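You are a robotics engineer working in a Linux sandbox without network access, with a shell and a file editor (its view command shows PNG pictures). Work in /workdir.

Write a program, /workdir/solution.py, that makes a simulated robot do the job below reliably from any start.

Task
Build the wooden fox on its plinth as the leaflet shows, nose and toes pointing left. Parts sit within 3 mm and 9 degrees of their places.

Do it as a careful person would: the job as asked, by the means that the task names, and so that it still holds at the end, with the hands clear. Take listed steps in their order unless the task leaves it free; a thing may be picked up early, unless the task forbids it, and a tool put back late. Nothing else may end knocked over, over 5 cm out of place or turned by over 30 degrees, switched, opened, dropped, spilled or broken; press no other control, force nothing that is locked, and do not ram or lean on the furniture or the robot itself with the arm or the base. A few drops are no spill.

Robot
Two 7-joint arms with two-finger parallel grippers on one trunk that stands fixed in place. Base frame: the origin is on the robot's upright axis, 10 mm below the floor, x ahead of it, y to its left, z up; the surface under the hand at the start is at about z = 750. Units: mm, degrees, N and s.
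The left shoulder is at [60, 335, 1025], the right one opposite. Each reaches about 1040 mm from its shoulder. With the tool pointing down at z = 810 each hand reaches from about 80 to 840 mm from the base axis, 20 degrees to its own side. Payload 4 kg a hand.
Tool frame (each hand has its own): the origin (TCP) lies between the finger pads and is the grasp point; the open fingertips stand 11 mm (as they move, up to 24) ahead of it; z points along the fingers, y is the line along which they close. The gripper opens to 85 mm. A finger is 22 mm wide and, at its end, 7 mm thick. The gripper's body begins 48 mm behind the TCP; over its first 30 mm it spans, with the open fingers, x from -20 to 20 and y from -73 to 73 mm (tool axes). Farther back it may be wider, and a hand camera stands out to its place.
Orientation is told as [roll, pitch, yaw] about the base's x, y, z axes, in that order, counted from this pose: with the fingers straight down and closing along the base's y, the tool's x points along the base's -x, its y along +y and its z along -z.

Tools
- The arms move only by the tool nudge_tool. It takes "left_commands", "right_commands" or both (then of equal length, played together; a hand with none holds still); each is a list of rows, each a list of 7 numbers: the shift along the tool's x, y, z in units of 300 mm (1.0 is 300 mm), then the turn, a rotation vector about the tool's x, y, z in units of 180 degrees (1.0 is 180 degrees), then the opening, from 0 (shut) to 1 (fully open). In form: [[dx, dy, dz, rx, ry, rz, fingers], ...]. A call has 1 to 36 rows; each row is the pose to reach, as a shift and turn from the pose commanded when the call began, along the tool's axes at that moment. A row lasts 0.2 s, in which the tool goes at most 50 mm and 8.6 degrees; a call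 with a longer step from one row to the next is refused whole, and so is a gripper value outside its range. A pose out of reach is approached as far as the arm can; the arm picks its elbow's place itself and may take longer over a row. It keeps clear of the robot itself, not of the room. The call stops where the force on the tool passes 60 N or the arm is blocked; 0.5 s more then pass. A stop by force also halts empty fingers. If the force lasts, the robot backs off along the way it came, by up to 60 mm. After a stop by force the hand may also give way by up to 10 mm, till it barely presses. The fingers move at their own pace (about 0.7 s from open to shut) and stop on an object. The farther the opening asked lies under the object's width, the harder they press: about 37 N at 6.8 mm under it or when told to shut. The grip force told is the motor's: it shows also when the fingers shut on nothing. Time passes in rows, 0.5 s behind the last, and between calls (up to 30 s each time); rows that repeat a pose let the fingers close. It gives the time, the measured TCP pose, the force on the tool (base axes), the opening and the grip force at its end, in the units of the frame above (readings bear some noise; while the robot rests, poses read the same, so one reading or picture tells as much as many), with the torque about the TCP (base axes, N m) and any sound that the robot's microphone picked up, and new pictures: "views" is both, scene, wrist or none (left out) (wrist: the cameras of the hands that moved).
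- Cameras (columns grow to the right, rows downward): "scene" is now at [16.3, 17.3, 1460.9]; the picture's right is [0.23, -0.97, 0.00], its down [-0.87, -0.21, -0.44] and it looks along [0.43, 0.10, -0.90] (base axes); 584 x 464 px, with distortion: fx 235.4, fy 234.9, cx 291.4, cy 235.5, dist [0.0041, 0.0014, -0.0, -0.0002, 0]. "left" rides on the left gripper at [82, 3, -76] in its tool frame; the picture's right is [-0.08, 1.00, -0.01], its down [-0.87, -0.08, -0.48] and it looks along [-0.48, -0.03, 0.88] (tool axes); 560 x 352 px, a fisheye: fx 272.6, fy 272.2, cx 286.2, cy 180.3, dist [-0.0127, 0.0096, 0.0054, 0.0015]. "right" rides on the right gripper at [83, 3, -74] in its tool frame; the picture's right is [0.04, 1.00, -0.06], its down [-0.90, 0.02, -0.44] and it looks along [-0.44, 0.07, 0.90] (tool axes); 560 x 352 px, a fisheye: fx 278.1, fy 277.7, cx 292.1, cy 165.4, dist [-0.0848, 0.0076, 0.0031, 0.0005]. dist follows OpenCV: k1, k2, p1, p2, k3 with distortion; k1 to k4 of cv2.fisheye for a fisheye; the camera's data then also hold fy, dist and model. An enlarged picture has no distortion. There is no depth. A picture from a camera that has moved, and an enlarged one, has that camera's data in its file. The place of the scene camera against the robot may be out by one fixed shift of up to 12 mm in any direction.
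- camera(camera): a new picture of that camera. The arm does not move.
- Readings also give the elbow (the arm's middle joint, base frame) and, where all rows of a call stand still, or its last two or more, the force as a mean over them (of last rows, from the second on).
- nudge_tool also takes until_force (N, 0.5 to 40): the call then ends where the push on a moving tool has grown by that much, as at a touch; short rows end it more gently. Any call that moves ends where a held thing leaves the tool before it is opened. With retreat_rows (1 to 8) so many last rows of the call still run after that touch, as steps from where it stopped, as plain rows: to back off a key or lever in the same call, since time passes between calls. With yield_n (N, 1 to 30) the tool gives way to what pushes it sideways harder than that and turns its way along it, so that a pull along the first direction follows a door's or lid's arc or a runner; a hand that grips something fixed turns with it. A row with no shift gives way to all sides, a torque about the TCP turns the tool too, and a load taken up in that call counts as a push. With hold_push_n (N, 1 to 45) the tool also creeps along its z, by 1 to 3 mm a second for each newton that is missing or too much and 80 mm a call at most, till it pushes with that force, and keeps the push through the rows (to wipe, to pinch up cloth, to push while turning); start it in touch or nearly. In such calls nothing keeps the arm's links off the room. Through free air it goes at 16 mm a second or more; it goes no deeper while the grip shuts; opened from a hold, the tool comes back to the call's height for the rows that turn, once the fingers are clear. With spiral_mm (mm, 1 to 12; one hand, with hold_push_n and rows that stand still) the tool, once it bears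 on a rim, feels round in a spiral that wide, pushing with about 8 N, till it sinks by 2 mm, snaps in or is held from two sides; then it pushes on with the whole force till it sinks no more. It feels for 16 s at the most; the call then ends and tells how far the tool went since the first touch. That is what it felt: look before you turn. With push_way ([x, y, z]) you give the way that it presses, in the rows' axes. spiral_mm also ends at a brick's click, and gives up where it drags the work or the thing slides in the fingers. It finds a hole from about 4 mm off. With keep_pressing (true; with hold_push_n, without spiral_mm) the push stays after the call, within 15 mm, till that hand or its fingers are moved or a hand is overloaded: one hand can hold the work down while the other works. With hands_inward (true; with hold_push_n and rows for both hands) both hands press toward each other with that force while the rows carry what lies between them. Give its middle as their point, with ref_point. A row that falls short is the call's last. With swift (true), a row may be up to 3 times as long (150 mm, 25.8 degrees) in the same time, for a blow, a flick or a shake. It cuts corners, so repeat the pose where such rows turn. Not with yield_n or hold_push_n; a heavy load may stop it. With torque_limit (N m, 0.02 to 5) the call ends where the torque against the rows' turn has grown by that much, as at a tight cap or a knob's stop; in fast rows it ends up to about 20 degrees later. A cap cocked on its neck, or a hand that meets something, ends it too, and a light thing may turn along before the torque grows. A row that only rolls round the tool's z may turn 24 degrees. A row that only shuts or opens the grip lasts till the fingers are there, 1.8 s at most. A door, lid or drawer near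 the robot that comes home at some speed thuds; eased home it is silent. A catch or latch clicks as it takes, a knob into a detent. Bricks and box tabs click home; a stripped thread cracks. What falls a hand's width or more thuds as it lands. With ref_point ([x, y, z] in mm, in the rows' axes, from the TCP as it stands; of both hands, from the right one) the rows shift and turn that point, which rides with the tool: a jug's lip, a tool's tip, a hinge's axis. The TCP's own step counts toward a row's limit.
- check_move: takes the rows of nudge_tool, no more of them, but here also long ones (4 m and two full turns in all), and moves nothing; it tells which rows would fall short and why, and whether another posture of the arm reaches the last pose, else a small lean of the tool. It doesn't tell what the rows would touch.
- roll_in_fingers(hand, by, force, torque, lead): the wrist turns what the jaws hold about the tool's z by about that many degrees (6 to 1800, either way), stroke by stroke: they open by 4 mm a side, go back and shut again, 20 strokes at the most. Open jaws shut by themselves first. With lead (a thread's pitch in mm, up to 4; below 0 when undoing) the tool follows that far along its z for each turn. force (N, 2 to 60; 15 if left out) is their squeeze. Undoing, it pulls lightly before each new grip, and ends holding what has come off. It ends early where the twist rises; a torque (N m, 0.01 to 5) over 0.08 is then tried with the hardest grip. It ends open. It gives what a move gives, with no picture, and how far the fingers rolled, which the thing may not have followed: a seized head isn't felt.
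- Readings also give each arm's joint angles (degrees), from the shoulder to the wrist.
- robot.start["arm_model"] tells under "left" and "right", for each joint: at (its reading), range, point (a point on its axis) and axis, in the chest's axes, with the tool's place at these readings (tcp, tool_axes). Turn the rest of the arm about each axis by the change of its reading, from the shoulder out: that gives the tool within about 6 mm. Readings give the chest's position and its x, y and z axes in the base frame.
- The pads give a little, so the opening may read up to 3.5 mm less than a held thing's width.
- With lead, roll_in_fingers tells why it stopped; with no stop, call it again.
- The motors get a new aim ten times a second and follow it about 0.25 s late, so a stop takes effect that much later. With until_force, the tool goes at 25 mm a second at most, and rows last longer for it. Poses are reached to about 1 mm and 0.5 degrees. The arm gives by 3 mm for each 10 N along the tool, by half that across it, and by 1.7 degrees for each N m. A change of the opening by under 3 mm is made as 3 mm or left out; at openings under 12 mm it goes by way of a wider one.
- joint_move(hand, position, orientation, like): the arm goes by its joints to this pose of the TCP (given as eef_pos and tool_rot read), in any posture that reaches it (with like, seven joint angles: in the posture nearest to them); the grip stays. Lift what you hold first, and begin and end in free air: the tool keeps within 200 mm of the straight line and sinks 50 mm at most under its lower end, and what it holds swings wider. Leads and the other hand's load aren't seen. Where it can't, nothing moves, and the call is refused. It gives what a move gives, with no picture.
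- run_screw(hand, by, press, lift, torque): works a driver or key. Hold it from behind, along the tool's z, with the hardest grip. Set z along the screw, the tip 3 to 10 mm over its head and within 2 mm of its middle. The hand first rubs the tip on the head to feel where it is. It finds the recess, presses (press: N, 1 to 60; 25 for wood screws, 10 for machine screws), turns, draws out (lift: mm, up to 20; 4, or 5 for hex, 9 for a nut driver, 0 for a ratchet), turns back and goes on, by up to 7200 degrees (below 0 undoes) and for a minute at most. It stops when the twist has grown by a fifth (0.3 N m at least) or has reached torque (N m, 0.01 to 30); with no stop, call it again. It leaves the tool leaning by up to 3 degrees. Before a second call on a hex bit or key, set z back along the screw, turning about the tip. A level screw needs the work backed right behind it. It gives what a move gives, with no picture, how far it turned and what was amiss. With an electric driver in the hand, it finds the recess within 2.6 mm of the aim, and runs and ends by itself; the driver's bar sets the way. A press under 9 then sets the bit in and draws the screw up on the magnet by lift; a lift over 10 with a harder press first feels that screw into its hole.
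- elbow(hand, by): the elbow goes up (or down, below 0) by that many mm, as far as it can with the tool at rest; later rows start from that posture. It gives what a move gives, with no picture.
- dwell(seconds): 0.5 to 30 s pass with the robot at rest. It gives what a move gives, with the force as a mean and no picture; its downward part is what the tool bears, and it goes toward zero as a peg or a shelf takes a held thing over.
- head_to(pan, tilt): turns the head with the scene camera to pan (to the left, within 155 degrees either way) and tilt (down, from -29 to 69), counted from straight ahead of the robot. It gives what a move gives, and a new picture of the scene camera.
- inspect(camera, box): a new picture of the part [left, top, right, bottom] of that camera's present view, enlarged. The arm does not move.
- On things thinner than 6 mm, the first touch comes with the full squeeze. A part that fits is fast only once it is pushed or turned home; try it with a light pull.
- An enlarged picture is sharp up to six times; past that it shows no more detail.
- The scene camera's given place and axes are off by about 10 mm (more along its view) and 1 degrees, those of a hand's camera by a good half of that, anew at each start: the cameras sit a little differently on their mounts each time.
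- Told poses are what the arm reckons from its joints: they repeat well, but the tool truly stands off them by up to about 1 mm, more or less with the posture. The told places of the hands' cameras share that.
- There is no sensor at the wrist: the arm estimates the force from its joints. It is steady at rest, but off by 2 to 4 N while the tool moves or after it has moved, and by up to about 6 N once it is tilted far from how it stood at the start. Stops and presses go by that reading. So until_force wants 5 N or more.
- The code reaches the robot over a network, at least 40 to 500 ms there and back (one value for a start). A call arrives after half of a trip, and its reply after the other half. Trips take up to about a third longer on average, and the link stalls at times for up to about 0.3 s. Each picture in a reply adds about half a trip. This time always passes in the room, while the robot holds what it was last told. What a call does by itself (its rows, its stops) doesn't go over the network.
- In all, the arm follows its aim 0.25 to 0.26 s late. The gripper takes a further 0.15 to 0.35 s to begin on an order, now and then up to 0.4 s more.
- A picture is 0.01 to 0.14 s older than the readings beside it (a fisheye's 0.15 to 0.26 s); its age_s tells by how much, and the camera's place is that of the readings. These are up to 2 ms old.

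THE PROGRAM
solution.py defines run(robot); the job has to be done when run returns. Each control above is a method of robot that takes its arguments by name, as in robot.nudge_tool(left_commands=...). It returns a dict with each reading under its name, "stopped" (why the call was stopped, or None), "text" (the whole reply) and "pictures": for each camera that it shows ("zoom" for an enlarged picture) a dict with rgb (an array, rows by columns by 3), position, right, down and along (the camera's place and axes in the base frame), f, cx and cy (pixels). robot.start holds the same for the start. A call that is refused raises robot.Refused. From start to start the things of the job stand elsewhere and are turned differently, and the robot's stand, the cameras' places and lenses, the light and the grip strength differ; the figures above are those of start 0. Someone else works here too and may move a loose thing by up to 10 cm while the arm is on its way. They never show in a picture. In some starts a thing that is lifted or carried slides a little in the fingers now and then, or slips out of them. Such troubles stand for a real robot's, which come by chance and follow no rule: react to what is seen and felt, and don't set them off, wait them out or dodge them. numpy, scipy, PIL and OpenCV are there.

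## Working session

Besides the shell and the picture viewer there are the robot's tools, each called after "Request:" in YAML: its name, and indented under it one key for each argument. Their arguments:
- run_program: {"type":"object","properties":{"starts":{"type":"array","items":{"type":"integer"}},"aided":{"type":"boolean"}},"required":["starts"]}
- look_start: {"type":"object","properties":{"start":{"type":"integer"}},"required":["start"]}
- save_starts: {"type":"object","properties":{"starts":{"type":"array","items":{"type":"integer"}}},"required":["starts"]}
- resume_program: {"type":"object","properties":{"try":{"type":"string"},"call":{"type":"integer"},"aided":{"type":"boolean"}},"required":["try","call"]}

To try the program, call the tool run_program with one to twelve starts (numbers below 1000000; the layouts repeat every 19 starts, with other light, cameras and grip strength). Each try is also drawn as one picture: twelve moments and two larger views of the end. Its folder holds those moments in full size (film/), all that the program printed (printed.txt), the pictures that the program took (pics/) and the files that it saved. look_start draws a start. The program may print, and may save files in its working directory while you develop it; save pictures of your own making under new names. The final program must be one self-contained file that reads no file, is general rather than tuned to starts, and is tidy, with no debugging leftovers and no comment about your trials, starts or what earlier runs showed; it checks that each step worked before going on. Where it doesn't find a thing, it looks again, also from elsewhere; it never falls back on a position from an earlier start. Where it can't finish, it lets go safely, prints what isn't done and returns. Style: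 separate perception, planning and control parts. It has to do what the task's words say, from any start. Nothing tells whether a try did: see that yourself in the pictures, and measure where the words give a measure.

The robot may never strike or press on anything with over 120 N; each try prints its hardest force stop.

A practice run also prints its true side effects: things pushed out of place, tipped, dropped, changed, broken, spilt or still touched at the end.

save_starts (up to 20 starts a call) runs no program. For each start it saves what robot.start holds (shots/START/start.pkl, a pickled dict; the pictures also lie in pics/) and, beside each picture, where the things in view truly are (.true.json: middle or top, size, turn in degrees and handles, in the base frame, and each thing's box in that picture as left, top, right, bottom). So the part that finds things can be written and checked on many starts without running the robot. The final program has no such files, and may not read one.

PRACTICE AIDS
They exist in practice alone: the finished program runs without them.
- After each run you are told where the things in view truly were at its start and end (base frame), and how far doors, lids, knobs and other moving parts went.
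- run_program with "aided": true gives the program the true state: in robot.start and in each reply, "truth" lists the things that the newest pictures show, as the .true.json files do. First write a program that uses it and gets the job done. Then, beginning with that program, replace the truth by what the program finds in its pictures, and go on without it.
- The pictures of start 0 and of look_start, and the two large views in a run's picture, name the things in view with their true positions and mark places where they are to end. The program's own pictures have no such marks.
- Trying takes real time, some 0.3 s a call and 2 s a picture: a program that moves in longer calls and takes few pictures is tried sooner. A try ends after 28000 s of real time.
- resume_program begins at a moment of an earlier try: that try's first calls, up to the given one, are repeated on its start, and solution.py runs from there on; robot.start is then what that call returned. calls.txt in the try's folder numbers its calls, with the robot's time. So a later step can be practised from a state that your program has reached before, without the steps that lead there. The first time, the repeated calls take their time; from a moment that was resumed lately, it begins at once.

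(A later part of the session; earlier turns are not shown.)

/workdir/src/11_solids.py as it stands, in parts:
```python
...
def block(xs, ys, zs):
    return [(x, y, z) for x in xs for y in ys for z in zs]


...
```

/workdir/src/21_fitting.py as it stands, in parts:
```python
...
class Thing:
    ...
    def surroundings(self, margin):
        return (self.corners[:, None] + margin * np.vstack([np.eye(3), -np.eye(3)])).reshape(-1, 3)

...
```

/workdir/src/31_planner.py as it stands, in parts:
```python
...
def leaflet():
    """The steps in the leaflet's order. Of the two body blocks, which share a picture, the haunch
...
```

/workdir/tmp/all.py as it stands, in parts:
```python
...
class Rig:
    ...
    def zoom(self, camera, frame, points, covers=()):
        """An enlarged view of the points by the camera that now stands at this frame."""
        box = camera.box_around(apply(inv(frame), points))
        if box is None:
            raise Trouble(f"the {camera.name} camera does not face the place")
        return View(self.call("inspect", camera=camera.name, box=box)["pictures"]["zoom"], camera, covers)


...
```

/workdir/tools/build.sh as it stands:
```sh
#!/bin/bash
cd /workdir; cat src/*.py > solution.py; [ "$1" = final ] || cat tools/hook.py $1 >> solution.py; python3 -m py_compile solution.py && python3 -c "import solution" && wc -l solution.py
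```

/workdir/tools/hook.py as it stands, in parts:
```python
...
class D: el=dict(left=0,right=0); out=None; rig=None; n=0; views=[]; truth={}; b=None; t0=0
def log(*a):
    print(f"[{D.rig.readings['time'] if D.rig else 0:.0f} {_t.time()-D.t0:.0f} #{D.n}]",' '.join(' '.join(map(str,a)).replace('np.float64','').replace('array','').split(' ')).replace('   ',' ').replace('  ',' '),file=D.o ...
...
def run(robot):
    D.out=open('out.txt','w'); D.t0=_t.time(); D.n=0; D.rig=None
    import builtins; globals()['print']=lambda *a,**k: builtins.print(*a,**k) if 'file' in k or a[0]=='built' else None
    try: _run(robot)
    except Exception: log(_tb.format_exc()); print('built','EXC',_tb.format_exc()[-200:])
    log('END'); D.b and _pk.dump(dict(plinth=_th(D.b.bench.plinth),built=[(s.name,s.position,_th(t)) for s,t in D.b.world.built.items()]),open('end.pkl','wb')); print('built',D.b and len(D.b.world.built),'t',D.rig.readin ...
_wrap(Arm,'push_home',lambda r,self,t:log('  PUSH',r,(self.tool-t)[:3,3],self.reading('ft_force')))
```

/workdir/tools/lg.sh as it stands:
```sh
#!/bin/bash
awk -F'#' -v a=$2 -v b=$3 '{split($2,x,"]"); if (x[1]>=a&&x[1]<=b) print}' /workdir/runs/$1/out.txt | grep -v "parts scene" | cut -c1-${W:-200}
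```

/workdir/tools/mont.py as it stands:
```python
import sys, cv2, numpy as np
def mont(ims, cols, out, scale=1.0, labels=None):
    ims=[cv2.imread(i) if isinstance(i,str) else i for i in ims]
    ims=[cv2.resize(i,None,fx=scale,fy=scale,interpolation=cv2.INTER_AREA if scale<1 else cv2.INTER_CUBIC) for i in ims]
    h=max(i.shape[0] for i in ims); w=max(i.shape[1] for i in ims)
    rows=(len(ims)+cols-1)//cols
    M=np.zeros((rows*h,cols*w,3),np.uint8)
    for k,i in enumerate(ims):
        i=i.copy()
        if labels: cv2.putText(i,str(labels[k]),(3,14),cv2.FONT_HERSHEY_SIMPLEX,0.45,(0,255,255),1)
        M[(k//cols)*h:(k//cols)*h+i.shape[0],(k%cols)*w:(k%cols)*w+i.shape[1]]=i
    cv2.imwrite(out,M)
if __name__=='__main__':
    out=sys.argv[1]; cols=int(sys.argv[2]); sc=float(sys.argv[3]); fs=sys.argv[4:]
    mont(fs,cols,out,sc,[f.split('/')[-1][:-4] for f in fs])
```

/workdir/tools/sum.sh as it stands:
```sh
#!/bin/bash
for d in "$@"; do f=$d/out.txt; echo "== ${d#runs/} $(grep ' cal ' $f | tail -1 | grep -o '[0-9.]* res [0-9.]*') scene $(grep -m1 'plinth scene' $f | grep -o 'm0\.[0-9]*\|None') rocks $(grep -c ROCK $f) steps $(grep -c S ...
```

View /workdir/runs/021_start2018/film.png

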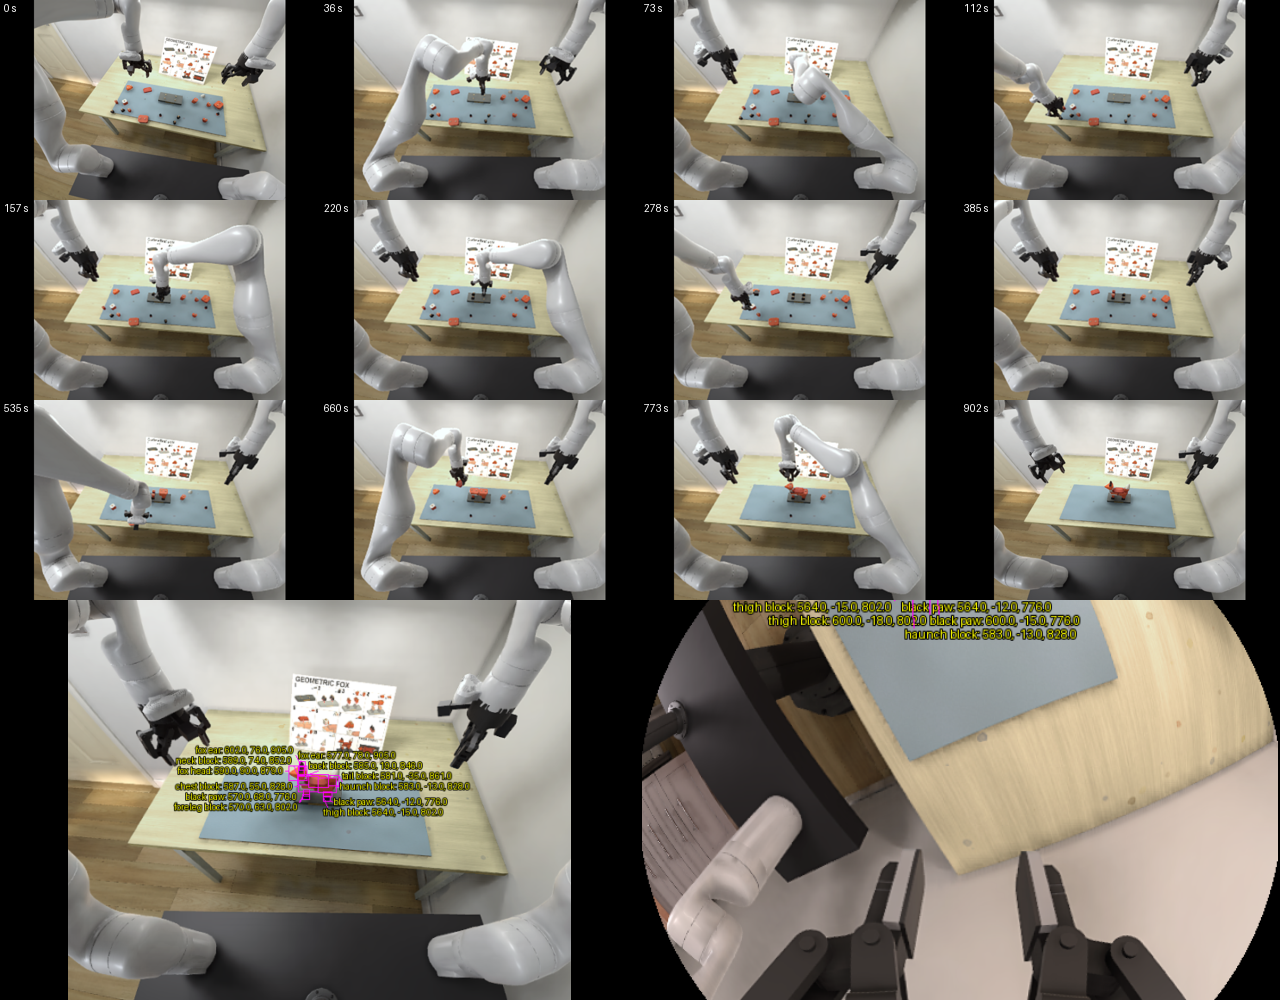

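```bash
cd /workdir && python3 - <<'E'
s=open('tools/hook.py').read()
s=s.replace("    log('END');","""    try:
        b=D.b; o=b.overview; c=b.bench.plinth.centre
        cv2.imwrite('endfox.png',b.rig.zoom(o.camera,o.frame,np.vstack([t.surroundings(10) for t in b.world.fixed])).raw[...,::-1])
        cv2.imwrite('leaflet.png',b.rig.zoom(o.camera,o.frame,c+block((230,380),(-260,160),(0,120))).raw[...,::-1])
    except Exception: pass
    log('END');""")
open('tools/hook.py','w').write(s)
E
tools/build.sh; python3 -c "print([(s,s%19) for s in (40005,40006,40008,40009,40010,40011,40012,700013,700018,700019,700020)])"
```

```text
2100 solution.py
[(40005, 10), (40006, 11), (40008, 13), (40009, 14), (40010, 15), (40011, 16), (40012, 17), (700013, 15), (700018, 1), (700019, 2), (700020, 3)]
```

Request:
run_program:
  starts: [2020,40005,40006,40008,40009,40010,40011,40012,700013,700018,700019,700020]

```text
start 2020: the program ran to its end; ended at 860 s after 593 calls; force stops 0; side effects: none; picture: runs/022_start2020/film.png
truly, at the start (base frame, mm): black paw middle [409.0, 319.0, 758.0], turned -69.0 degrees; black paw middle [426.0, 19.0, 758.0], turned -121.0 degrees; black paw middle [390.0, 21.0, 758.0], turned 78.0 degrees; black paw middle [416.0, -215.0, 758.0], turned 98.0 degrees; foreleg block middle [522.0, 147.0, 760.0], turned 75.0 degrees; foreleg block middle [371.0, 318.0, 760.0], turned -75.0 degrees; thigh block middle [568.0, -287.0, 760.0], turned -80.0 degrees; thigh block middle [391.0, -59.0, 760.0], turned 45.0 degrees; chest block middle [373.0, 154.0, 758.0], turned -128.0 degrees; haunch block middle [641.0, 196.0, 758.0], turned 97.0 degrees; back block middle [685.0, -76.0, 751.0], turned -105.0 degrees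; neck block middle [422.0, 229.0, 758.0], turned -157.0 degrees; fox head middle [689.0, -438.0, 760.0], turned 71.0 degrees; fox ear middle [577.0, 177.0, 758.0], turned -22.0 degrees; fox ear middle [680.0, -305.0, 758.0], turned 163.0 degrees; tail block middle [620.0, -237.0, 766.0], turned 113.0 degrees
truly, at the end (base frame, mm): black paw middle [571.0, -90.0, 777.0], turned -87.0 degrees; black paw middle [567.0, -11.0, 777.0], turned -87.0 degrees; black paw middle [603.0, -9.0, 777.0], turned -87.0 degrees; black paw middle [607.0, -89.0, 777.0], turned -87.0 degrees; foreleg block middle [568.0, -16.0, 803.0], turned -87.0 degrees; foreleg block middle [603.0, -14.0, 803.0], turned 93.0 degrees; thigh block middle [571.0, -93.0, 803.0], turned -87.0 degrees; thigh block middle [607.0, -91.0, 803.0], turned -87.0 degrees; chest block middle [586.0, -21.0, 829.0], turned -87.0 degrees; haunch block middle [589.0, -89.0, 829.0], turned -87.0 degrees; back block middle [588.0, -57.0, 847.0], turned 93.0 degrees; neck block middle [585.0, -3.0, 853.0], turned -88.0 degrees; fox head middle [585.0, 13.0, 879.0], turned -89.0 degrees; fox ear middle [598.0, 0.0, 905.0], turned 91.0 degrees; fox ear middle [572.0, 0.0, 905.0], turned -87.0 degrees; tail block middle [591.0, -110.0, 861.0], turned -87.0 degrees
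built 17 t 859.3 wall 1021

start 40005: the program ran to its end; ended at 988 s after 675 calls; force stops 0; side effects: none; picture: runs/022_start40005/film.png
truly, at the start (base frame, mm): black paw middle [420.0, -273.0, 768.0], turned -23.0 degrees; black paw middle [390.0, 251.0, 768.0], turned -163.0 degrees; black paw middle [338.0, -412.0, 768.0], turned -88.0 degrees; black paw middle [390.0, -189.0, 768.0], turned 137.0 degrees; foreleg block middle [383.0, 115.0, 771.0], turned 32.0 degrees; foreleg block middle [438.0, 84.0, 771.0], turned 5.0 degrees; thigh block middle [596.0, -430.0, 771.0], turned -97.0 degrees; thigh block middle [405.0, -344.0, 771.0], turned -175.0 degrees; chest block middle [467.0, -399.0, 768.0], turned 128.0 degrees; haunch block middle [387.0, -118.0, 768.0], turned 0.0 degrees; back block middle [621.0, 145.0, 762.0], turned 0.0 degrees; neck block middle [531.0, 266.0, 768.0], turned -112.0 degrees; fox head middle [667.0, -79.0, 771.0], turned -121.0 degrees; fox ear middle [394.0, -28.0, 768.0], turned -28.0 degrees; fox ear middle [339.0, -477.0, 768.0], turned -158.0 degrees; tail block middle [569.0, -299.0, 777.0], turned -77.0 degrees
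truly, at the end (base frame, mm): black paw middle [580.0, -68.0, 790.0], turned -96.0 degrees; black paw middle [572.0, -153.0, 790.0], turned -96.0 degrees; black paw middle [542.0, -65.0, 790.0], turned -96.0 degrees; black paw middle [534.0, -149.0, 790.0], turned -96.0 degrees; foreleg block middle [580.0, -73.0, 817.0], turned 85.0 degrees; foreleg block middle [542.0, -70.0, 817.0], turned 84.0 degrees; thigh block middle [534.0, -152.0, 817.0], turned -96.0 degrees; thigh block middle [572.0, -156.0, 817.0], turned -96.0 degrees; chest block middle [561.0, -78.0, 845.0], turned -95.0 degrees; haunch block middle [553.0, -151.0, 845.0], turned -96.0 degrees; back block middle [557.0, -117.0, 864.0], turned -96.0 degrees; neck block middle [562.0, -58.0, 871.0], turned -95.0 degrees; fox head middle [564.0, -41.0, 898.0], turned -95.0 degrees; fox ear middle [576.0, -57.0, 926.0], turned -95.0 degrees; fox ear middle [548.0, -54.0, 926.0], turned -96.0 degrees; tail block middle [551.0, -174.0, 879.0], turned -96.0 degrees
built 17 t 987.8 wall 1061

start 40006: the program ran to its end; ended at 1325 s after 745 calls; force stops 0; side effects: none; picture: runs/022_start40006/film.png
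truly, at the start (base frame, mm): black paw middle [314.0, -90.0, 764.0], turned -86.0 degrees; black paw middle [292.0, 483.0, 746.0], turned 180.0 degrees; black paw middle [246.0, -170.0, 764.0], turned 8.0 degrees; black paw middle [266.0, -242.0, 764.0], turned 126.0 degrees; foreleg block middle [300.0, 427.0, 766.0], turned -120.0 degrees; foreleg block middle [309.0, 495.0, 757.0], turned 2.0 degrees; thigh block middle [510.0, -233.0, 766.0], turned 112.0 degrees; thigh block middle [284.0, 125.0, 766.0], turned 15.0 degrees; chest block middle [362.0, 319.0, 764.0], turned 51.0 degrees; haunch block middle [306.0, -168.0, 764.0], turned 75.0 degrees; back block middle [498.0, 311.0, 757.0], turned -41.0 degrees; neck block middle [234.0, 335.0, 764.0], turned 135.0 degrees; fox head middle [537.0, 190.0, 766.0], turned -6.0 degrees; fox ear middle [189.0, 168.0, 744.0], turned 95.0 degrees; fox ear middle [446.0, -246.0, 764.0], turned 153.0 degrees; tail block middle [455.0, -111.0, 772.0], turned 32.0 degrees
truly, at the end (base frame, mm): black paw middle [455.0, 133.0, 784.0], turned -90.0 degrees; black paw middle [417.0, 51.0, 784.0], turned -90.0 degrees; black paw middle [417.0, 134.0, 784.0], turned -90.0 degrees; black paw middle [454.0, 51.0, 784.0], turned -90.0 degrees; foreleg block middle [455.0, 128.0, 811.0], turned -90.0 degrees; foreleg block middle [417.0, 128.0, 811.0], turned 90.0 degrees; thigh block middle [455.0, 48.0, 811.0], turned -90.0 degrees; thigh block middle [417.0, 48.0, 811.0], turned -90.0 degrees; chest block middle [436.0, 122.0, 838.0], turned -90.0 degrees; haunch block middle [436.0, 52.0, 838.0], turned -90.0 degrees; back block middle [436.0, 85.0, 856.0], turned -90.0 degrees; neck block middle [437.0, 141.0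, 863.0], turned -90.0 degrees; fox head middle [437.0, 157.0, 890.0], turned -89.0 degrees; fox ear middle [423.0, 143.0, 917.0], turned -90.0 degrees; fox ear middle [450.0, 144.0, 917.0], turned -89.0 degrees; tail block middle [436.0, 29.0, 871.0], turned -90.0 degrees
built 17 t 1323.4 wall 1426

start 40008: the program ran to its end; ended at 1000 s after 596 calls; force stops 0; side effects: none; picture: runs/022_start40008/film.png
truly, at the start (base frame, mm): black paw middle [522.0, -115.0, 767.0], turned -42.0 degrees; black paw middle [577.0, 123.0, 767.0], turned -8.0 degrees; black paw middle [518.0, -233.0, 767.0], turned 9.0 degrees; black paw middle [414.0, -57.0, 767.0], turned 18.0 degrees; foreleg block middle [414.0, 113.0, 769.0], turned 132.0 degrees; foreleg block middle [413.0, 373.0, 769.0], turned 92.0 degrees; thigh block middle [631.0, -282.0, 769.0], turned -31.0 degrees; thigh block middle [518.0, 146.0, 769.0], turned -35.0 degrees; chest block middle [544.0, 343.0, 767.0], turned -63.0 degrees; haunch block middle [640.0, 362.0, 767.0], turned -166.0 degrees; back block middle [730.0, 188.0, 760.0], turned -116.0 degrees; neck block middle [613.0, 429.0, 758.0], turned 5.0 degrees; fox head middle [509.0, -304.0, 769.0], turned 112.0 degrees; fox ear middle [453.0, 319.0, 767.0], turned 177.0 degrees; fox ear middle [437.0, -324.0, 767.0], turned -75.0 degrees; tail block middle [572.0, -177.0, 774.0], turned -145.0 degrees
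truly, at the end (base frame, mm): black paw middle [610.0, 56.0, 786.0], turned -94.0 degrees; black paw middle [570.0, -18.0, 786.0], turned -94.0 degrees; black paw middle [604.0, -21.0, 786.0], turned -94.0 degrees; black paw middle [575.0, 58.0, 786.0], turned -94.0 degrees; foreleg block middle [610.0, 51.0, 811.0], turned 86.0 degrees; foreleg block middle [575.0, 53.0, 811.0], turned -94.0 degrees; thigh block middle [570.0, -21.0, 811.0], turned -94.0 degrees; thigh block middle [604.0, -23.0, 811.0], turned -94.0 degrees; chest block middle [592.0, 46.0, 835.0], turned -94.0 degrees; haunch block middle [588.0, -19.0, 835.0], turned -94.0 degrees; back block middle [590.0, 12.0, 852.0], turned -94.0 degrees; neck block middle [594.0, 64.0, 858.0], turned -94.0 degrees; fox head middle [595.0, 79.0, 883.0], turned -94.0 degrees; fox ear middle [606.0, 65.0, 908.0], turned -94.0 degrees; fox ear middle [582.0, 67.0, 908.0], turned 86.0 degrees; tail block middle [586.0, -39.0, 866.0], turned -94.0 degrees
built 17 t 998.9 wall 1094

start 40009: the program ran to its end; ended at 825 s after 536 calls; force stops 0; side effects: none; picture: runs/022_start40009/film.png
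truly, at the start (base frame, mm): black paw middle [417.0, 238.0, 770.0], turned 56.0 degrees; black paw middle [581.0, 428.0, 770.0], turned -109.0 degrees; black paw middle [422.0, -272.0, 770.0], turned -24.0 degrees; black paw middle [437.0, -95.0, 770.0], turned -120.0 degrees; foreleg block middle [630.0, 479.0, 764.0], turned -15.0 degrees; foreleg block middle [572.0, 187.0, 772.0], turned 107.0 degrees; thigh block middle [478.0, -296.0, 772.0], turned -140.0 degrees; thigh block middle [556.0, -133.0, 772.0], turned 75.0 degrees; chest block middle [497.0, 171.0, 770.0], turned 122.0 degrees; haunch block middle [608.0, -305.0, 770.0], turned -94.0 degrees; back block middle [635.0, 237.0, 763.0], turned 104.0 degrees; neck block middle [515.0, 426.0, 770.0], turned 28.0 degrees; fox head middle [741.0, 298.0, 772.0], turned 172.0 degrees; fox ear middle [514.0, 237.0, 770.0], turned 5.0 degrees; fox ear middle [527.0, -192.0, 770.0], turned 110.0 degrees; tail block middle [629.0, -126.0, 779.0], turned -86.0 degrees
truly, at the end (base frame, mm): black paw middle [631.0, 25.0, 791.0], turned -92.0 degrees; black paw middle [596.0, 112.0, 791.0], turned -93.0 degrees; black paw middle [592.0, 27.0, 791.0], turned -92.0 degrees; black paw middle [634.0, 110.0, 791.0], turned -92.0 degrees; foreleg block middle [634.0, 105.0, 819.0], turned -93.0 degrees; foreleg block middle [596.0, 106.0, 819.0], turned -93.0 degrees; thigh block middle [631.0, 23.0, 819.0], turned -93.0 degrees; thigh block middle [592.0, 25.0, 819.0], turned -92.0 degrees; chest block middle [615.0, 99.0, 846.0], turned -93.0 degrees; haunch block middle [612.0, 27.0, 846.0], turned -92.0 degrees; back block middle [614.0, 61.0, 865.0], turned 88.0 degrees; neck block middle [616.0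, 119.0, 872.0], turned -92.0 degrees; fox head middle [617.0, 135.0, 900.0], turned -92.0 degrees; fox ear middle [630.0, 121.0, 927.0], turned -92.0 degrees; fox ear middle [602.0, 122.0, 927.0], turned 88.0 degrees; tail block middle [611.0, 4.0, 880.0], turned -92.0 degrees
built 17 t 824.0 wall 951

start 40010: the program ran to its end; ended at 868 s after 627 calls; force stops 0; side effects: none; picture: runs/022_start40010/film.png
truly, at the start (base frame, mm): black paw middle [444.0, 225.0, 760.0], turned 91.0 degrees; black paw middle [381.0, 45.0, 760.0], turned -94.0 degrees; black paw middle [362.0, 239.0, 760.0], turned 97.0 degrees; black paw middle [414.0, -51.0, 760.0], turned -142.0 degrees; foreleg block middle [425.0, 503.0, 745.0], turned -151.0 degrees; foreleg block middle [560.0, -95.0, 762.0], turned 6.0 degrees; thigh block middle [441.0, -200.0, 762.0], turned 17.0 degrees; thigh block middle [526.0, 212.0, 762.0], turned 98.0 degrees; chest block middle [658.0, 269.0, 760.0], turned -160.0 degrees; haunch block middle [482.0, 379.0, 760.0], turned 106.0 degrees; back block middle [667.0, 17.0, 754.0], turned -31.0 degrees; neck block middle [368.0, 471.0, 760.0], turned 98.0 degrees; fox head middle [682.0, -146.0, 762.0], turned -60.0 degrees; fox ear middle [423.0, 312.0, 760.0], turned 123.0 degrees; fox ear middle [577.0, -263.0, 760.0], turned -173.0 degrees; tail block middle [604.0, -106.0, 768.0], turned 26.0 degrees
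truly, at the end (base frame, mm): black paw middle [548.0, 125.0, 779.0], turned -84.0 degrees; black paw middle [581.0, 128.0, 779.0], turned -84.0 degrees; black paw middle [589.0, 55.0, 779.0], turned -84.0 degrees; black paw middle [555.0, 51.0, 779.0], turned -84.0 degrees; foreleg block middle [548.0, 120.0, 803.0], turned 96.0 degrees; foreleg block middle [582.0, 124.0, 803.0], turned -84.0 degrees; thigh block middle [589.0, 52.0, 803.0], turned -84.0 degrees; thigh block middle [556.0, 49.0, 803.0], turned -84.0 degrees; chest block middle [566.0, 116.0, 826.0], turned -84.0 degrees; haunch block middle [572.0, 54.0, 826.0], turned -84.0 degrees; back block middle [569.0, 83.0, 843.0], turned 96.0 degrees; neck block middle [564.0, 133.0, 849.0], turned -84.0 degrees; fox head middle [563.0, 148.0, 873.0], turned -84.0 degrees; fox ear middle [576.0, 137.0, 897.0], turned 96.0 degrees; fox ear middle [553.0, 135.0, 897.0], turned -84.0 degrees; tail block middle [575.0, 34.0, 856.0], turned -84.0 degrees
built 17 t 868.1 wall 994

start 40011: the program ran to its end; ended at 749 s after 545 calls; force stops 0; side effects: none; picture: runs/022_start40011/film.png
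truly, at the start (base frame, mm): black paw middle [412.0, 258.0, 765.0], turned -51.0 degrees; black paw middle [493.0, 290.0, 765.0], turned 63.0 degrees; black paw middle [361.0, -243.0, 765.0], turned 60.0 degrees; black paw middle [377.0, -26.0, 765.0], turned -156.0 degrees; foreleg block middle [418.0, 339.0, 767.0], turned -25.0 degrees; foreleg block middle [425.0, 217.0, 767.0], turned 148.0 degrees; thigh block middle [603.0, -279.0, 767.0], turned 49.0 degrees; thigh block middle [397.0, 75.0, 767.0], turned -95.0 degrees; chest block middle [488.0, -138.0, 765.0], turned -152.0 degrees; haunch block middle [614.0, 240.0, 765.0], turned 10.0 degrees; back block middle [628.0, 453.0, 758.0], turned 116.0 degrees; neck block middle [398.0, 478.0, 762.0], turned -136.0 degrees; fox head middle [716.0, 271.0, 767.0], turned 168.0 degrees; fox ear middle [627.0, 310.0, 765.0], turned -22.0 degrees; fox ear middle [564.0, -178.0, 765.0], turned -78.0 degrees; tail block middle [589.0, -108.0, 773.0], turned 99.0 degrees
truly, at the end (base frame, mm): black paw middle [601.0, 132.0, 786.0], turned -96.0 degrees; black paw middle [554.0, 50.0, 786.0], turned -96.0 degrees; black paw middle [563.0, 136.0, 786.0], turned -96.0 degrees; black paw middle [593.0, 46.0, 786.0], turned -96.0 degrees; foreleg block middle [563.0, 131.0, 814.0], turned 84.0 degrees; foreleg block middle [601.0, 127.0, 814.0], turned 84.0 degrees; thigh block middle [554.0, 47.0, 814.0], turned -96.0 degrees; thigh block middle [592.0, 43.0, 814.0], turned -96.0 degrees; chest block middle [581.0, 122.0, 842.0], turned -96.0 degrees; haunch block middle [574.0, 49.0, 842.0], turned -96.0 degrees; back block middle [577.0, 83.0, 861.0], turned 84.0 degrees; neck block middle [584.0, 142.0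, 868.0], turned -96.0 degrees; fox head middle [586.0, 159.0, 896.0], turned -96.0 degrees; fox ear middle [598.0, 143.0, 924.0], turned -96.0 degrees; fox ear middle [571.0, 146.0, 924.0], turned -96.0 degrees; tail block middle [572.0, 26.0, 877.0], turned -96.0 degrees
built 17 t 749.0 wall 888

start 40012: the program ran to its end; ended at 889 s after 527 calls; force stops 0; side effects: none; picture: runs/022_start40012/film.png
truly, at the start (base frame, mm): black paw middle [264.0, 127.0, 763.0], turned -82.0 degrees; black paw middle [371.0, 250.0, 763.0], turned -175.0 degrees; black paw middle [438.0, -292.0, 763.0], turned -105.0 degrees; black paw middle [319.0, -27.0, 763.0], turned 71.0 degrees; foreleg block middle [263.0, 376.0, 765.0], turned -35.0 degrees; foreleg block middle [346.0, 471.0, 765.0], turned 71.0 degrees; thigh block middle [459.0, -213.0, 765.0], turned 160.0 degrees; thigh block middle [332.0, -284.0, 765.0], turned 177.0 degrees; chest block middle [479.0, 474.0, 763.0], turned 0.0 degrees; haunch block middle [305.0, 197.0, 763.0], turned -128.0 degrees; back block middle [522.0, 269.0, 757.0], turned -55.0 degrees; neck block middle [463.0, -75.0, 763.0], turned -47.0 degrees; fox head middle [548.0, -212.0, 765.0], turned -105.0 degrees; fox ear middle [381.0, 346.0, 763.0], turned 91.0 degrees; fox ear middle [353.0, -231.0, 763.0], turned -117.0 degrees; tail block middle [318.0, 396.0, 771.0], turned 165.0 degrees
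truly, at the end (base frame, mm): black paw middle [463.0, 146.0, 782.0], turned -88.0 degrees; black paw middle [432.0, 70.0, 782.0], turned -88.0 degrees; black paw middle [466.0, 71.0, 782.0], turned -88.0 degrees; black paw middle [430.0, 145.0, 782.0], turned -88.0 degrees; foreleg block middle [430.0, 140.0, 806.0], turned -88.0 degrees; foreleg block middle [464.0, 142.0, 806.0], turned 92.0 degrees; thigh block middle [466.0, 68.0, 806.0], turned -89.0 degrees; thigh block middle [432.0, 68.0, 806.0], turned -89.0 degrees; chest block middle [447.0, 135.0, 831.0], turned -88.0 degrees; haunch block middle [449.0, 71.0, 831.0], turned -89.0 degrees; back block middle [449.0, 101.0, 847.0], turned 92.0 degrees; neck block middle [447.0, 153.0, 853.0], turned -89.0 degrees; fox head middle [446.0, 168.0, 877.0], turned -89.0 degrees; fox ear middle [459.0, 155.0, 902.0], turned 92.0 degrees; fox ear middle [434.0, 155.0, 902.0], turned 92.0 degrees; tail block middle [449.0, 51.0, 861.0], turned -89.0 degrees
built 17 t 887.8 wall 1025

start 700013: the program ran to its end; ended at 1299 s after 702 calls; force stops 0; side effects: none; picture: runs/022_start700013/film.png
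truly, at the start (base frame, mm): black paw middle [444.0, 225.0, 760.0], turned 91.0 degrees; black paw middle [381.0, 45.0, 760.0], turned -94.0 degrees; black paw middle [362.0, 238.0, 760.0], turned 97.0 degrees; black paw middle [414.0, -51.0, 760.0], turned -142.0 degrees; foreleg block middle [425.0, 503.0, 745.0], turned -151.0 degrees; foreleg block middle [560.0, -95.0, 762.0], turned 6.0 degrees; thigh block middle [440.0, -200.0, 762.0], turned 17.0 degrees; thigh block middle [527.0, 211.0, 762.0], turned 98.0 degrees; chest block middle [659.0, 268.0, 760.0], turned -160.0 degrees; haunch block middle [482.0, 379.0, 760.0], turned 106.0 degrees; back block middle [667.0, 16.0, 754.0], turned -31.0 degrees; neck block middle [368.0, 471.0, 760.0], turned 98.0 degrees; fox head middle [682.0, -146.0, 762.0], turned -60.0 degrees; fox ear middle [423.0, 312.0, 760.0], turned 123.0 degrees; fox ear middle [577.0, -263.0, 760.0], turned -173.0 degrees; tail block middle [604.0, -106.0, 768.0], turned 26.0 degrees
truly, at the end (base frame, mm): black paw middle [588.0, 55.0, 779.0], turned -84.0 degrees; black paw middle [581.0, 128.0, 779.0], turned -84.0 degrees; black paw middle [555.0, 51.0, 779.0], turned -84.0 degrees; black paw middle [547.0, 124.0, 779.0], turned -84.0 degrees; foreleg block middle [548.0, 120.0, 803.0], turned -84.0 degrees; foreleg block middle [581.0, 123.0, 803.0], turned 96.0 degrees; thigh block middle [589.0, 52.0, 803.0], turned -84.0 degrees; thigh block middle [555.0, 49.0, 803.0], turned -84.0 degrees; chest block middle [565.0, 116.0, 826.0], turned -84.0 degrees; haunch block middle [572.0, 53.0, 826.0], turned -84.0 degrees; back block middle [569.0, 83.0, 843.0], turned -84.0 degrees; neck block middle [564.0, 133.0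, 849.0], turned -84.0 degrees; fox head middle [562.0, 148.0, 873.0], turned -84.0 degrees; fox ear middle [575.0, 136.0, 897.0], turned -84.0 degrees; fox ear middle [552.0, 134.0, 897.0], turned 96.0 degrees; tail block middle [574.0, 34.0, 856.0], turned -84.0 degrees
built 17 t 1296.9 wall 1380

start 700018: the program ran to its end; ended at 1071 s after 676 calls; force stops 0; side effects: none; picture: runs/022_start700018/film.png
truly, at the start (base frame, mm): black paw middle [600.0, -28.0, 765.0], turned -52.0 degrees; black paw middle [663.0, 293.0, 765.0], turned -131.0 degrees; black paw middle [475.0, 180.0, 765.0], turned -162.0 degrees; black paw middle [490.0, 18.0, 765.0], turned 136.0 degrees; foreleg block middle [615.0, 383.0, 767.0], turned 27.0 degrees; foreleg block middle [441.0, 255.0, 767.0], turned -119.0 degrees; thigh block middle [669.0, -231.0, 767.0], turned -117.0 degrees; thigh block middle [466.0, -323.0, 758.0], turned -61.0 degrees; chest block middle [500.0, 493.0, 761.0], turned -84.0 degrees; haunch block middle [557.0, -188.0, 765.0], turned 90.0 degrees; back block middle [754.0, 341.0, 759.0], turned 123.0 degrees; neck block middle [644.0, 235.0, 765.0], turned 105.0 degrees; fox head middle [744.0, 234.0, 767.0], turned -35.0 degrees; fox ear middle [680.0, 335.0, 765.0], turned 74.0 degrees; fox ear middle [772.0, -221.0, 765.0], turned 49.0 degrees; tail block middle [691.0, -107.0, 772.0], turned -99.0 degrees
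truly, at the end (base frame, mm): black paw middle [677.0, 146.0, 783.0], turned -88.0 degrees; black paw middle [643.0, 144.0, 783.0], turned -88.0 degrees; black paw middle [680.0, 71.0, 783.0], turned -87.0 degrees; black paw middle [646.0, 70.0, 783.0], turned -87.0 degrees; foreleg block middle [677.0, 141.0, 807.0], turned 92.0 degrees; foreleg block middle [644.0, 139.0, 807.0], turned -88.0 degrees; thigh block middle [647.0, 67.0, 807.0], turned -87.0 degrees; thigh block middle [680.0, 69.0, 807.0], turned -87.0 degrees; chest block middle [661.0, 134.0, 831.0], turned -88.0 degrees; haunch block middle [664.0, 71.0, 831.0], turned -87.0 degrees; back block middle [662.0, 101.0, 848.0], turned 93.0 degrees; neck block middle [660.0, 151.0, 854.0], turned -88.0 degrees; fox head middle [660.0, 166.0, 878.0], turned -87.0 degrees; fox ear middle [672.0, 154.0, 902.0], turned 93.0 degrees; fox ear middle [648.0, 153.0, 902.0], turned 92.0 degrees; tail block middle [665.0, 51.0, 861.0], turned -87.0 degrees
built 17 t 1070.3 wall 1179

start 700019: the program ran to its end; ended at 888 s after 582 calls; force stops 0; side effects: none; picture: runs/022_start700019/film.png
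truly, at the start (base frame, mm): black paw middle [483.0, 142.0, 757.0], turned -128.0 degrees; black paw middle [362.0, 391.0, 757.0], turned 3.0 degrees; black paw middle [329.0, -50.0, 757.0], turned -169.0 degrees; black paw middle [464.0, -222.0, 757.0], turned -35.0 degrees; foreleg block middle [390.0, 168.0, 759.0], turned -36.0 degrees; foreleg block middle [512.0, -135.0, 759.0], turned 83.0 degrees; thigh block middle [514.0, -225.0, 759.0], turned -1.0 degrees; thigh block middle [468.0, -128.0, 759.0], turned -50.0 degrees; chest block middle [350.0, 87.0, 757.0], turned 75.0 degrees; haunch block middle [566.0, 376.0, 757.0], turned -107.0 degrees; back block middle [536.0, 233.0, 750.0], turned 55.0 degrees; neck block middle [311.0, 363.0, 757.0], turned 1.0 degrees; fox head middle [635.0, -302.0, 759.0], turned -125.0 degrees; fox ear middle [408.0, 312.0, 757.0], turned 154.0 degrees; fox ear middle [438.0, -266.0, 757.0], turned -164.0 degrees; tail block middle [560.0, -188.0, 766.0], turned -37.0 degrees
truly, at the end (base frame, mm): black paw middle [538.0, 69.0, 778.0], turned -85.0 degrees; black paw middle [545.0, -15.0, 778.0], turned -85.0 degrees; black paw middle [500.0, 66.0, 778.0], turned -85.0 degrees; black paw middle [507.0, -18.0, 778.0], turned -85.0 degrees; foreleg block middle [539.0, 64.0, 806.0], turned 95.0 degrees; foreleg block middle [501.0, 61.0, 806.0], turned 95.0 degrees; thigh block middle [508.0, -21.0, 806.0], turned -85.0 degrees; thigh block middle [546.0, -18.0, 806.0], turned -85.0 degrees; chest block middle [521.0, 55.0, 833.0], turned -86.0 degrees; haunch block middle [527.0, -16.0, 833.0], turned -85.0 degrees; back block middle [524.0, 18.0, 852.0], turned -85.0 degrees; neck block middle [519.0,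 75.0, 859.0], turned -85.0 degrees; fox head middle [518.0, 92.0, 886.0], turned -85.0 degrees; fox ear middle [505.0, 76.0, 914.0], turned -85.0 degrees; fox ear middle [533.0, 79.0, 914.0], turned -85.0 degrees; tail block middle [529.0, -39.0, 867.0], turned -85.0 degrees
built 17 t 887.2 wall 1142

start 700020: the program ran to its end; ended at 841 s after 580 calls; force stops 0; side effects: none; picture: runs/022_start700020/film.png
truly, at the start (base frame, mm): black paw middle [462.0, 354.0, 765.0], turned -37.0 degrees; black paw middle [339.0, 95.0, 765.0], turned 47.0 degrees; black paw middle [420.0, 159.0, 765.0], turned -71.0 degrees; black paw middle [531.0, -114.0, 765.0], turned -29.0 degrees; foreleg block middle [399.0, 266.0, 767.0], turned 132.0 degrees; foreleg block middle [343.0, 145.0, 767.0], turned 40.0 degrees; thigh block middle [527.0, -326.0, 767.0], turned -111.0 degrees; thigh block middle [377.0, -121.0, 767.0], turned 169.0 degrees; chest block middle [418.0, -374.0, 765.0], turned -43.0 degrees; haunch block middle [326.0, 323.0, 765.0], turned -57.0 degrees; back block middle [668.0, 51.0, 758.0], turned 129.0 degrees; neck block middle [352.0, 239.0, 765.0], turned -158.0 degrees; fox head middle [573.0, 413.0, 767.0], turned -118.0 degrees; fox ear middle [503.0, 143.0, 765.0], turned 32.0 degrees; fox ear middle [600.0, -317.0, 765.0], turned -102.0 degrees; tail block middle [567.0, -189.0, 773.0], turned -112.0 degrees
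truly, at the end (base frame, mm): black paw middle [568.0, 58.0, 785.0], turned -85.0 degrees; black paw middle [538.0, -26.0, 785.0], turned -85.0 degrees; black paw middle [575.0, -23.0, 785.0], turned -86.0 degrees; black paw middle [532.0, 55.0, 785.0], turned -85.0 degrees; foreleg block middle [532.0, 50.0, 811.0], turned 95.0 degrees; foreleg block middle [569.0, 53.0, 811.0], turned -85.0 degrees; thigh block middle [575.0, -26.0, 811.0], turned -86.0 degrees; thigh block middle [539.0, -29.0, 811.0], turned -85.0 degrees; chest block middle [551.0, 45.0, 838.0], turned -85.0 degrees; haunch block middle [557.0, -24.0, 838.0], turned -85.0 degrees; back block middle [554.0, 9.0, 855.0], turned 95.0 degrees; neck block middle [550.0, 64.0, 862.0], turned -85.0 degrees; fox head middle [549.0, 80.0, 888.0], turned -85.0 degrees; fox ear middle [537.0, 65.0, 915.0], turned 95.0 degrees; fox ear middle [563.0, 68.0, 915.0], turned 95.0 degrees; tail block middle [559.0, -45.0, 870.0], turned -85.0 degrees
built 17 t 841.1 wall 960
```

```bash
cd /workdir; tools/sum.sh runs/022*
```

```text
== 022_start2020 0.9984 res 0.63 scene m0.75 rocks 2 steps 17 looks 29 reviews 1 elbows 59 [859 1021 #593] END
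== 022_start40005 1.0679 res 0.74 scene m0.81 rocks 0 steps 19 looks 27 reviews 3 elbows 78 [988 1061 #675] END
2  the left arm : it fell short  #319 #363
== 022_start40006 1.0376 res 0.72 scene m0.65 rocks 2 steps 26 looks 32 reviews 3 elbows 56 [1323 1426 #745] END
2  the right arm : : the held thing left the tool  #303 #583
== 022_start40008 0.9585 res 0.66 scene m0.80 rocks 1 steps 19 looks 23 reviews 1 elbows 68 [999 1094 #596] END
== 022_start40009 1.0632 res 0.69 scene m0.76 rocks 0 steps 17 looks 20 reviews 1 elbows 73 [824 951 #536] END
== 022_start40010 0.9254 res 0.67 scene m0.69 rocks 2 steps 18 looks 20 reviews 1 elbows 107 [868 994 #627] END
== 022_start40011 1.0768 res 0.72 scene m0.72 rocks 1 steps 18 looks 23 reviews 1 elbows 65 [749 888 #545] END
1  the back is not where it was seen  #351
== 022_start40012 0.9399 res 0.66 scene m0.73 rocks 2 steps 18 looks 22 reviews 1 elbows 37 [888 1025 #527] END
== 022_start700013 0.9266 res 0.62 scene m0.75 rocks 0 steps 21 looks 29 reviews 2 elbows 96 [1297 1380 #702] END
1  the left arm : : the held thing left the tool  #431
== 022_start700018 0.929 res 0.6 scene m0.72 rocks 1 steps 22 looks 28 reviews 4 elbows 71 [1070 1179 #676] END
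2  the left arm : : the held thing left the tool  #136 #436
1  the right arm : : the held thing left the tool  #279
== 022_start700019 1.0612 res 0.65 scene m0.68 rocks 7 steps 18 looks 21 reviews 2 elbows 60 [887 1142 #582] END
1  the neck does not go home  #403
== 022_start700020 1.0192 res 0.67 scene m0.68 rocks 1 steps 19 looks 26 reviews 2 elbows 58 [841 960 #580] END
1  the right arm : : the held thing left the tool  #325
```

```bash
cd /workdir && W=330 tools/lg.sh 022_start40005 305 321 | grep -v "parts\|fingers"; W=330 tools/lg.sh 022_start40005 362 364; echo; W=160 tools/lg.sh 022_start700019 374 432 | grep "plan \|locate neck\|locate chest\|PUSH\|feel\|BUILT\|fingers 0"; python3 - <<'E'
import cv2,numpy as np,glob
L=cv2.imread('runs/022_start40012/leaflet.png'); print(L.shape)
F=[cv2.resize(cv2.imread(f),(200,200),interpolation=cv2.INTER_AREA) for f in sorted(glob.glob('runs/022*/endfox.png'))]
cv2.imwrite('tmp/a.png',np.hstack([cv2.resize(L,(600,600)),np.vstack([np.hstack(F[i:i+4]) for i in (0,4,8)])]))
E
```

```text
[432 460 #305]  elbow left [302.0, 164.9, 1327.1] -> [291.0, 155.9, 1331.1]
[435 461 #307]  elbow left [310.1, 146.0, 1308.9] -> [296.0, 136.0, 1314.0]
[435 464 #308]  plan ('left', 'haunch@[ 393.2 -119. 752. ] yaw 0.5 tilt 0.2 m0.87 p0.97 s1.00', ([-4., 0., 22., 0., 0., 0.]), (57.7), 72, None)
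[438 466 #310]  locate haunch@[ 393.4 -119. 752.3] yaw 0.4 tilt 0.2 m0.88 p0.98 s1.00 miss [ 0.18 -0.01 0.3 -0.04 0.02 -0.05]
[441 468 #311]  feel [0.95 0.29 0.23] F [-0.4, 0.6, 0.8] q [ 44 52 -17 82 17 49 113]
[455 485 #318]  FOLLOW left None [-13.73 7.75 -1.53] [ 533. -207.8 875.1] [ 44 67 -25 27 23 85 -117] [-1.2, -1.0, -1.1] 
[458 488 #319]  FOLLOW left None [-9.13 4.95 -1.13] [ 537.6 -210.6 875.5] [ 39 76 -81 23 77 95 -132] [-1.3, -0.4, 0.2] 
[458 488 #319] TROUBLE the left arm did not get through: it fell short
[458 488 #319] STEP haunch (80, 0)
[459 489 #320]  elbow left [383.0, 81.0, 1129.0] -> [383.0, 80.8, 1130.1]
[528 554 #362]  FOLLOW left None [-17.72 11.05 -2.56] [ 529.2 -202.6 873.4] [ 62 71 70 33 -64 92 -87] [0.1, -1.4, 0.3] 
[529 554 #363]  FOLLOW left None [-17.72 11.05 -2.16] [ 529.2 -202.6 873.8] [ 62 71 70 33 -64 92 -87] [-0.1, -1.5, 0.2] 
[529 554 #363] TROUBLE the left arm did not get through: it fell short
[529 554 #363] STEP haunch (80, 0)

[571 652 #376]  locate chest@[520.1 62.6 816. ] yaw -85.5 tilt 0.1 m0.91 p0.93 s0.54 miss [ 1.11 0.38 -0.28 0.01 0.08 -0.18]
[571 653 #377]  locate neck@[514.2 119.6 872.5] yaw -85.2 tilt 2.6 m0.75 p0.95 s0.96 miss [-0.42 -0.09 5.31 -0.04 2.36 0.06]
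[577 661 #380]  feel [ 0.94 -0.55 8.17] F [-1.3, 0.3, 15.0] q [36 48 -3 70 16 75 41]
[584 694 #382]  PUSH False [ 0.76 -0.46 3.17] [-0.7, 0.0, 13.5]
[587 706 #386]  locate chest@[520. 62. 816.] yaw -85.8 tilt 0.1 m0.90 p0.95 s0.49 miss [ 0.54 -0.12 -0.01 0.01 -0.01 -0.33]
[587 707 #387]  locate neck@[514.5 117.3 867.4] yaw -85.1 tilt 0.1 m0.77 p0.95 s0.97 miss [ 0.13 -0.25 -0.16 0. -0.06 0. ]
[594 714 #390]  feel [ 0.75 -0.49 7.73] F [-1.7, 0.1, 15.5] q [35 48 -4 70 16 75 41]
[600 745 #392]  PUSH False [ 0.81 -0.55 2.73] [-2.6, 0.6, 13.7]
[604 756 #396]  locate chest@[520.2 61.8 815.9] yaw -85.9 tilt 0.1 m0.92 p0.95 s0.49 miss [ 0.29 0.21 -0.1 0.02 -0.02 -0.05]
[604 758 #397]  locate neck@[514.8 117.6 867.1] yaw -85.1 tilt 0.0 m0.76 p0.94 s0.97 miss [-0. -0.24 0.01 0.01 -0.02 -0. ]
[611 766 #400]  feel [ 0.89 -0.56 8.05] F [-2.2, 1.1, 16.0] q [36 48 -3 70 16 75 42]
[618 797 #402]  PUSH False [ 0.59 -0.47 3.05] [-1.0, 1.6, 15.2]
[624 809 #407]  locate neck@[313.4 363.6 765.4] yaw 0.9 tilt 0.7 m0.78 p0.97 s0.96 miss [-0.08 -0.19 0.12 0.02 0.36 -0.01]
[627 813 #408]  feel STOP [-0.16 -0.05 4.57] F [1.5, -0.8, 1.7] q [ 4 38 13 125 -10 36 16]
[639 825 #415]  BUILT back [ 1. 0.9 -0.01 -0.02 -0.09 -0.23]
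[639 825 #415]  plan ('left', 'neck@[313.1 363.1 743.4] yaw 0.8 tilt 0.2 m0.00 p0.00 s0.00', ([ 4., -0., 26., 31., -0., 177.]), (38.2), 52, None)
[645 829 #418]  plan ('left', 'neck@[313.1 363.1 740. ] yaw 0.7 tilt 0.1 m0.80 p0.97 s1.00', ([ 4., -0., 26., 31., -0., 177.]), (38.2), 52, None)
[648 831 #420]  locate neck@[313. 363. 740.3] yaw 0.9 tilt 0.2 m0.81 p0.98 s1.00 miss [-0.07 -0.1 0.28 -0.01 0.05 0.2 ]
[651 833 #421]  feel [ 0.5 0.55 -0.29] F [1.2, 0.1, 2.0] q [ 4 39 14 123 -10 40 16]
[653 836 #422]  fingers 0 38.0 32.3 F [1.2, 0.2, 2.0]
[658 847 #427]  locate chest@[520.3 61.5 815.9] yaw -85.8 tilt 0.1 m0.91 p0.94 s0.53 miss [0.23 0.07 0.04 0.03 0.03 0.06]
[658 848 #428]  locate neck@[514.7 118.9 866.6] yaw -84.9 tilt 1.8 m0.79 p0.96 s1.00 miss [-0.19 0.01 -0.73 -0.03 1.9 0.03]
[664 854 #431]  feel [ 0.5 -0.18 5.38] F [0.6, 1.0, 11.0] q [36 48 -3 70 16 75 42]
[665 857 #432]  PUSH True [ 0.58 -0.25 0.38] [1.7, 0.3, 5.0]
(462, 584, 3)
```

View /workdir/tmp/a.png

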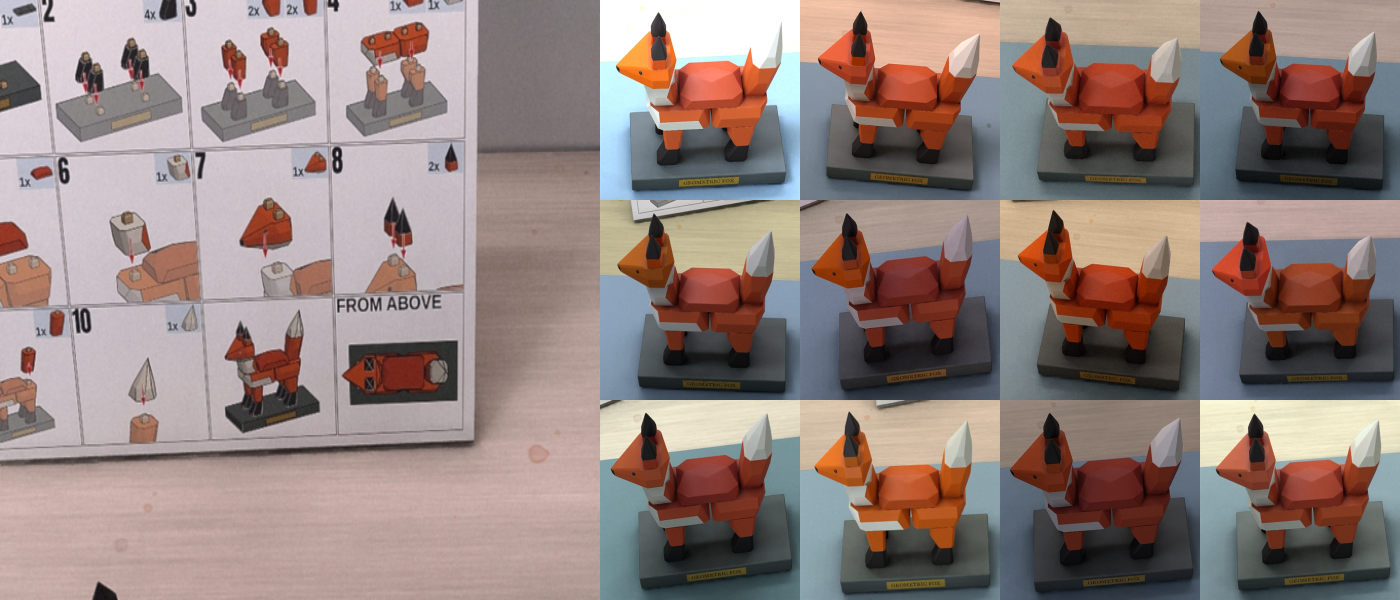

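```bash
cd /workdir && W=170 tools/lg.sh 022_start2020 560 600 | grep "tip\|PUSH\|ROCK\|feel\|fingers"; python3 tools/mont.py tmp/a.png 3 0.75 runs/022_start2020/endfox.png $(ls runs/022_start2020/o*tip*.jpg | tail -2)
```

```text
[810 954 #560] STEP tip (100, 0)
[810 955 #560]  plan ('right', 'tip@[ 450.3 -411.7 741.5] yaw -139.4 tilt 0.1 m0.85 p1.00 s1.00', ([ -3., 0., 24., 0., -10., 0.]), (31.7), 46, None)
[816 958 #563]  parts right tip@[ 450.4 -411.3 741.8] yaw -139.3 tilt 0.1 m0.88 p1.00 s1.00
[816 959 #563]  plan ('right', 'tip@[ 450.4 -411.3 741.8] yaw -139.3 tilt 0.1 m0.88 p1.00 s1.00', ([ -3., 0., 24., 0., -10., 0.]), (31.7), 46, None)
[819 961 #565]  locate tip@[ 450.5 -411.4 742. ] yaw -139.3 tilt 0.1 m0.83 p1.00 s1.00 miss [-0. 0.11 0.21 -0. 0.13 -0.02]
[822 963 #566]  feel [ 0.16 -0.04 0.32] F [0.8, 1.8, 0.3] q [ 1 41 10 109 2 37 46]
[824 970 #567]  fingers 26.7 31.7 18.7 F [-0.8, 2.9, 5.5]
[828 981 #572]  locate tip@[ 590.4 -154.4 902.4] yaw -87.3 tilt 0.4 m0.85 p0.89 s1.00 miss [-0.37 -0.18 -0.27 -0.04 0.23 0.06]
[836 990 #575]  feel [0.64 0.61 5.45] F [-0.6, 0.4, 9.7] q [26 46 -3 65 12 74 61]
[836 993 #576]  PUSH True [0.54 0.48 0.55] [0.8, 1.3, 3.7]
[836 994 #577]  locate tip@[ 590.9 -113.6 877.1] yaw -87.2 tilt 0.2 m0.81 p0.85 s1.00 miss [-0.13 -0.19 0.01 -0.04 0.06 0.03]
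[838 998 #578]  fingers 38.7 38.7 0.1 F [1.2, 2.2, 0.4]
[839 1000 #580]  locate tip@[ 590.8 -113.6 877.1] yaw -86.8 tilt 0.2 m0.83 p1.00 s1.00 miss [ 0.01 -0.2 0.06 -0.06 0.25 0.41]
[839 1000 #580]  BUILT tip [-1.08 1.48 -0.25 0.1 0.22 0.45]
[856 1018 #590]  locate tip@[ 590.6 -113.9 877.3] yaw -86.9 tilt 0.1 m0.83 p1.00 s1.00 miss [ 0.27 -0.16 0.14 -0.14 -0.24 -0.07]
[856 1018 #590]  BUILT tip [-0.82 1.33 -0.11 -0.04 -0.03 0.38]
```

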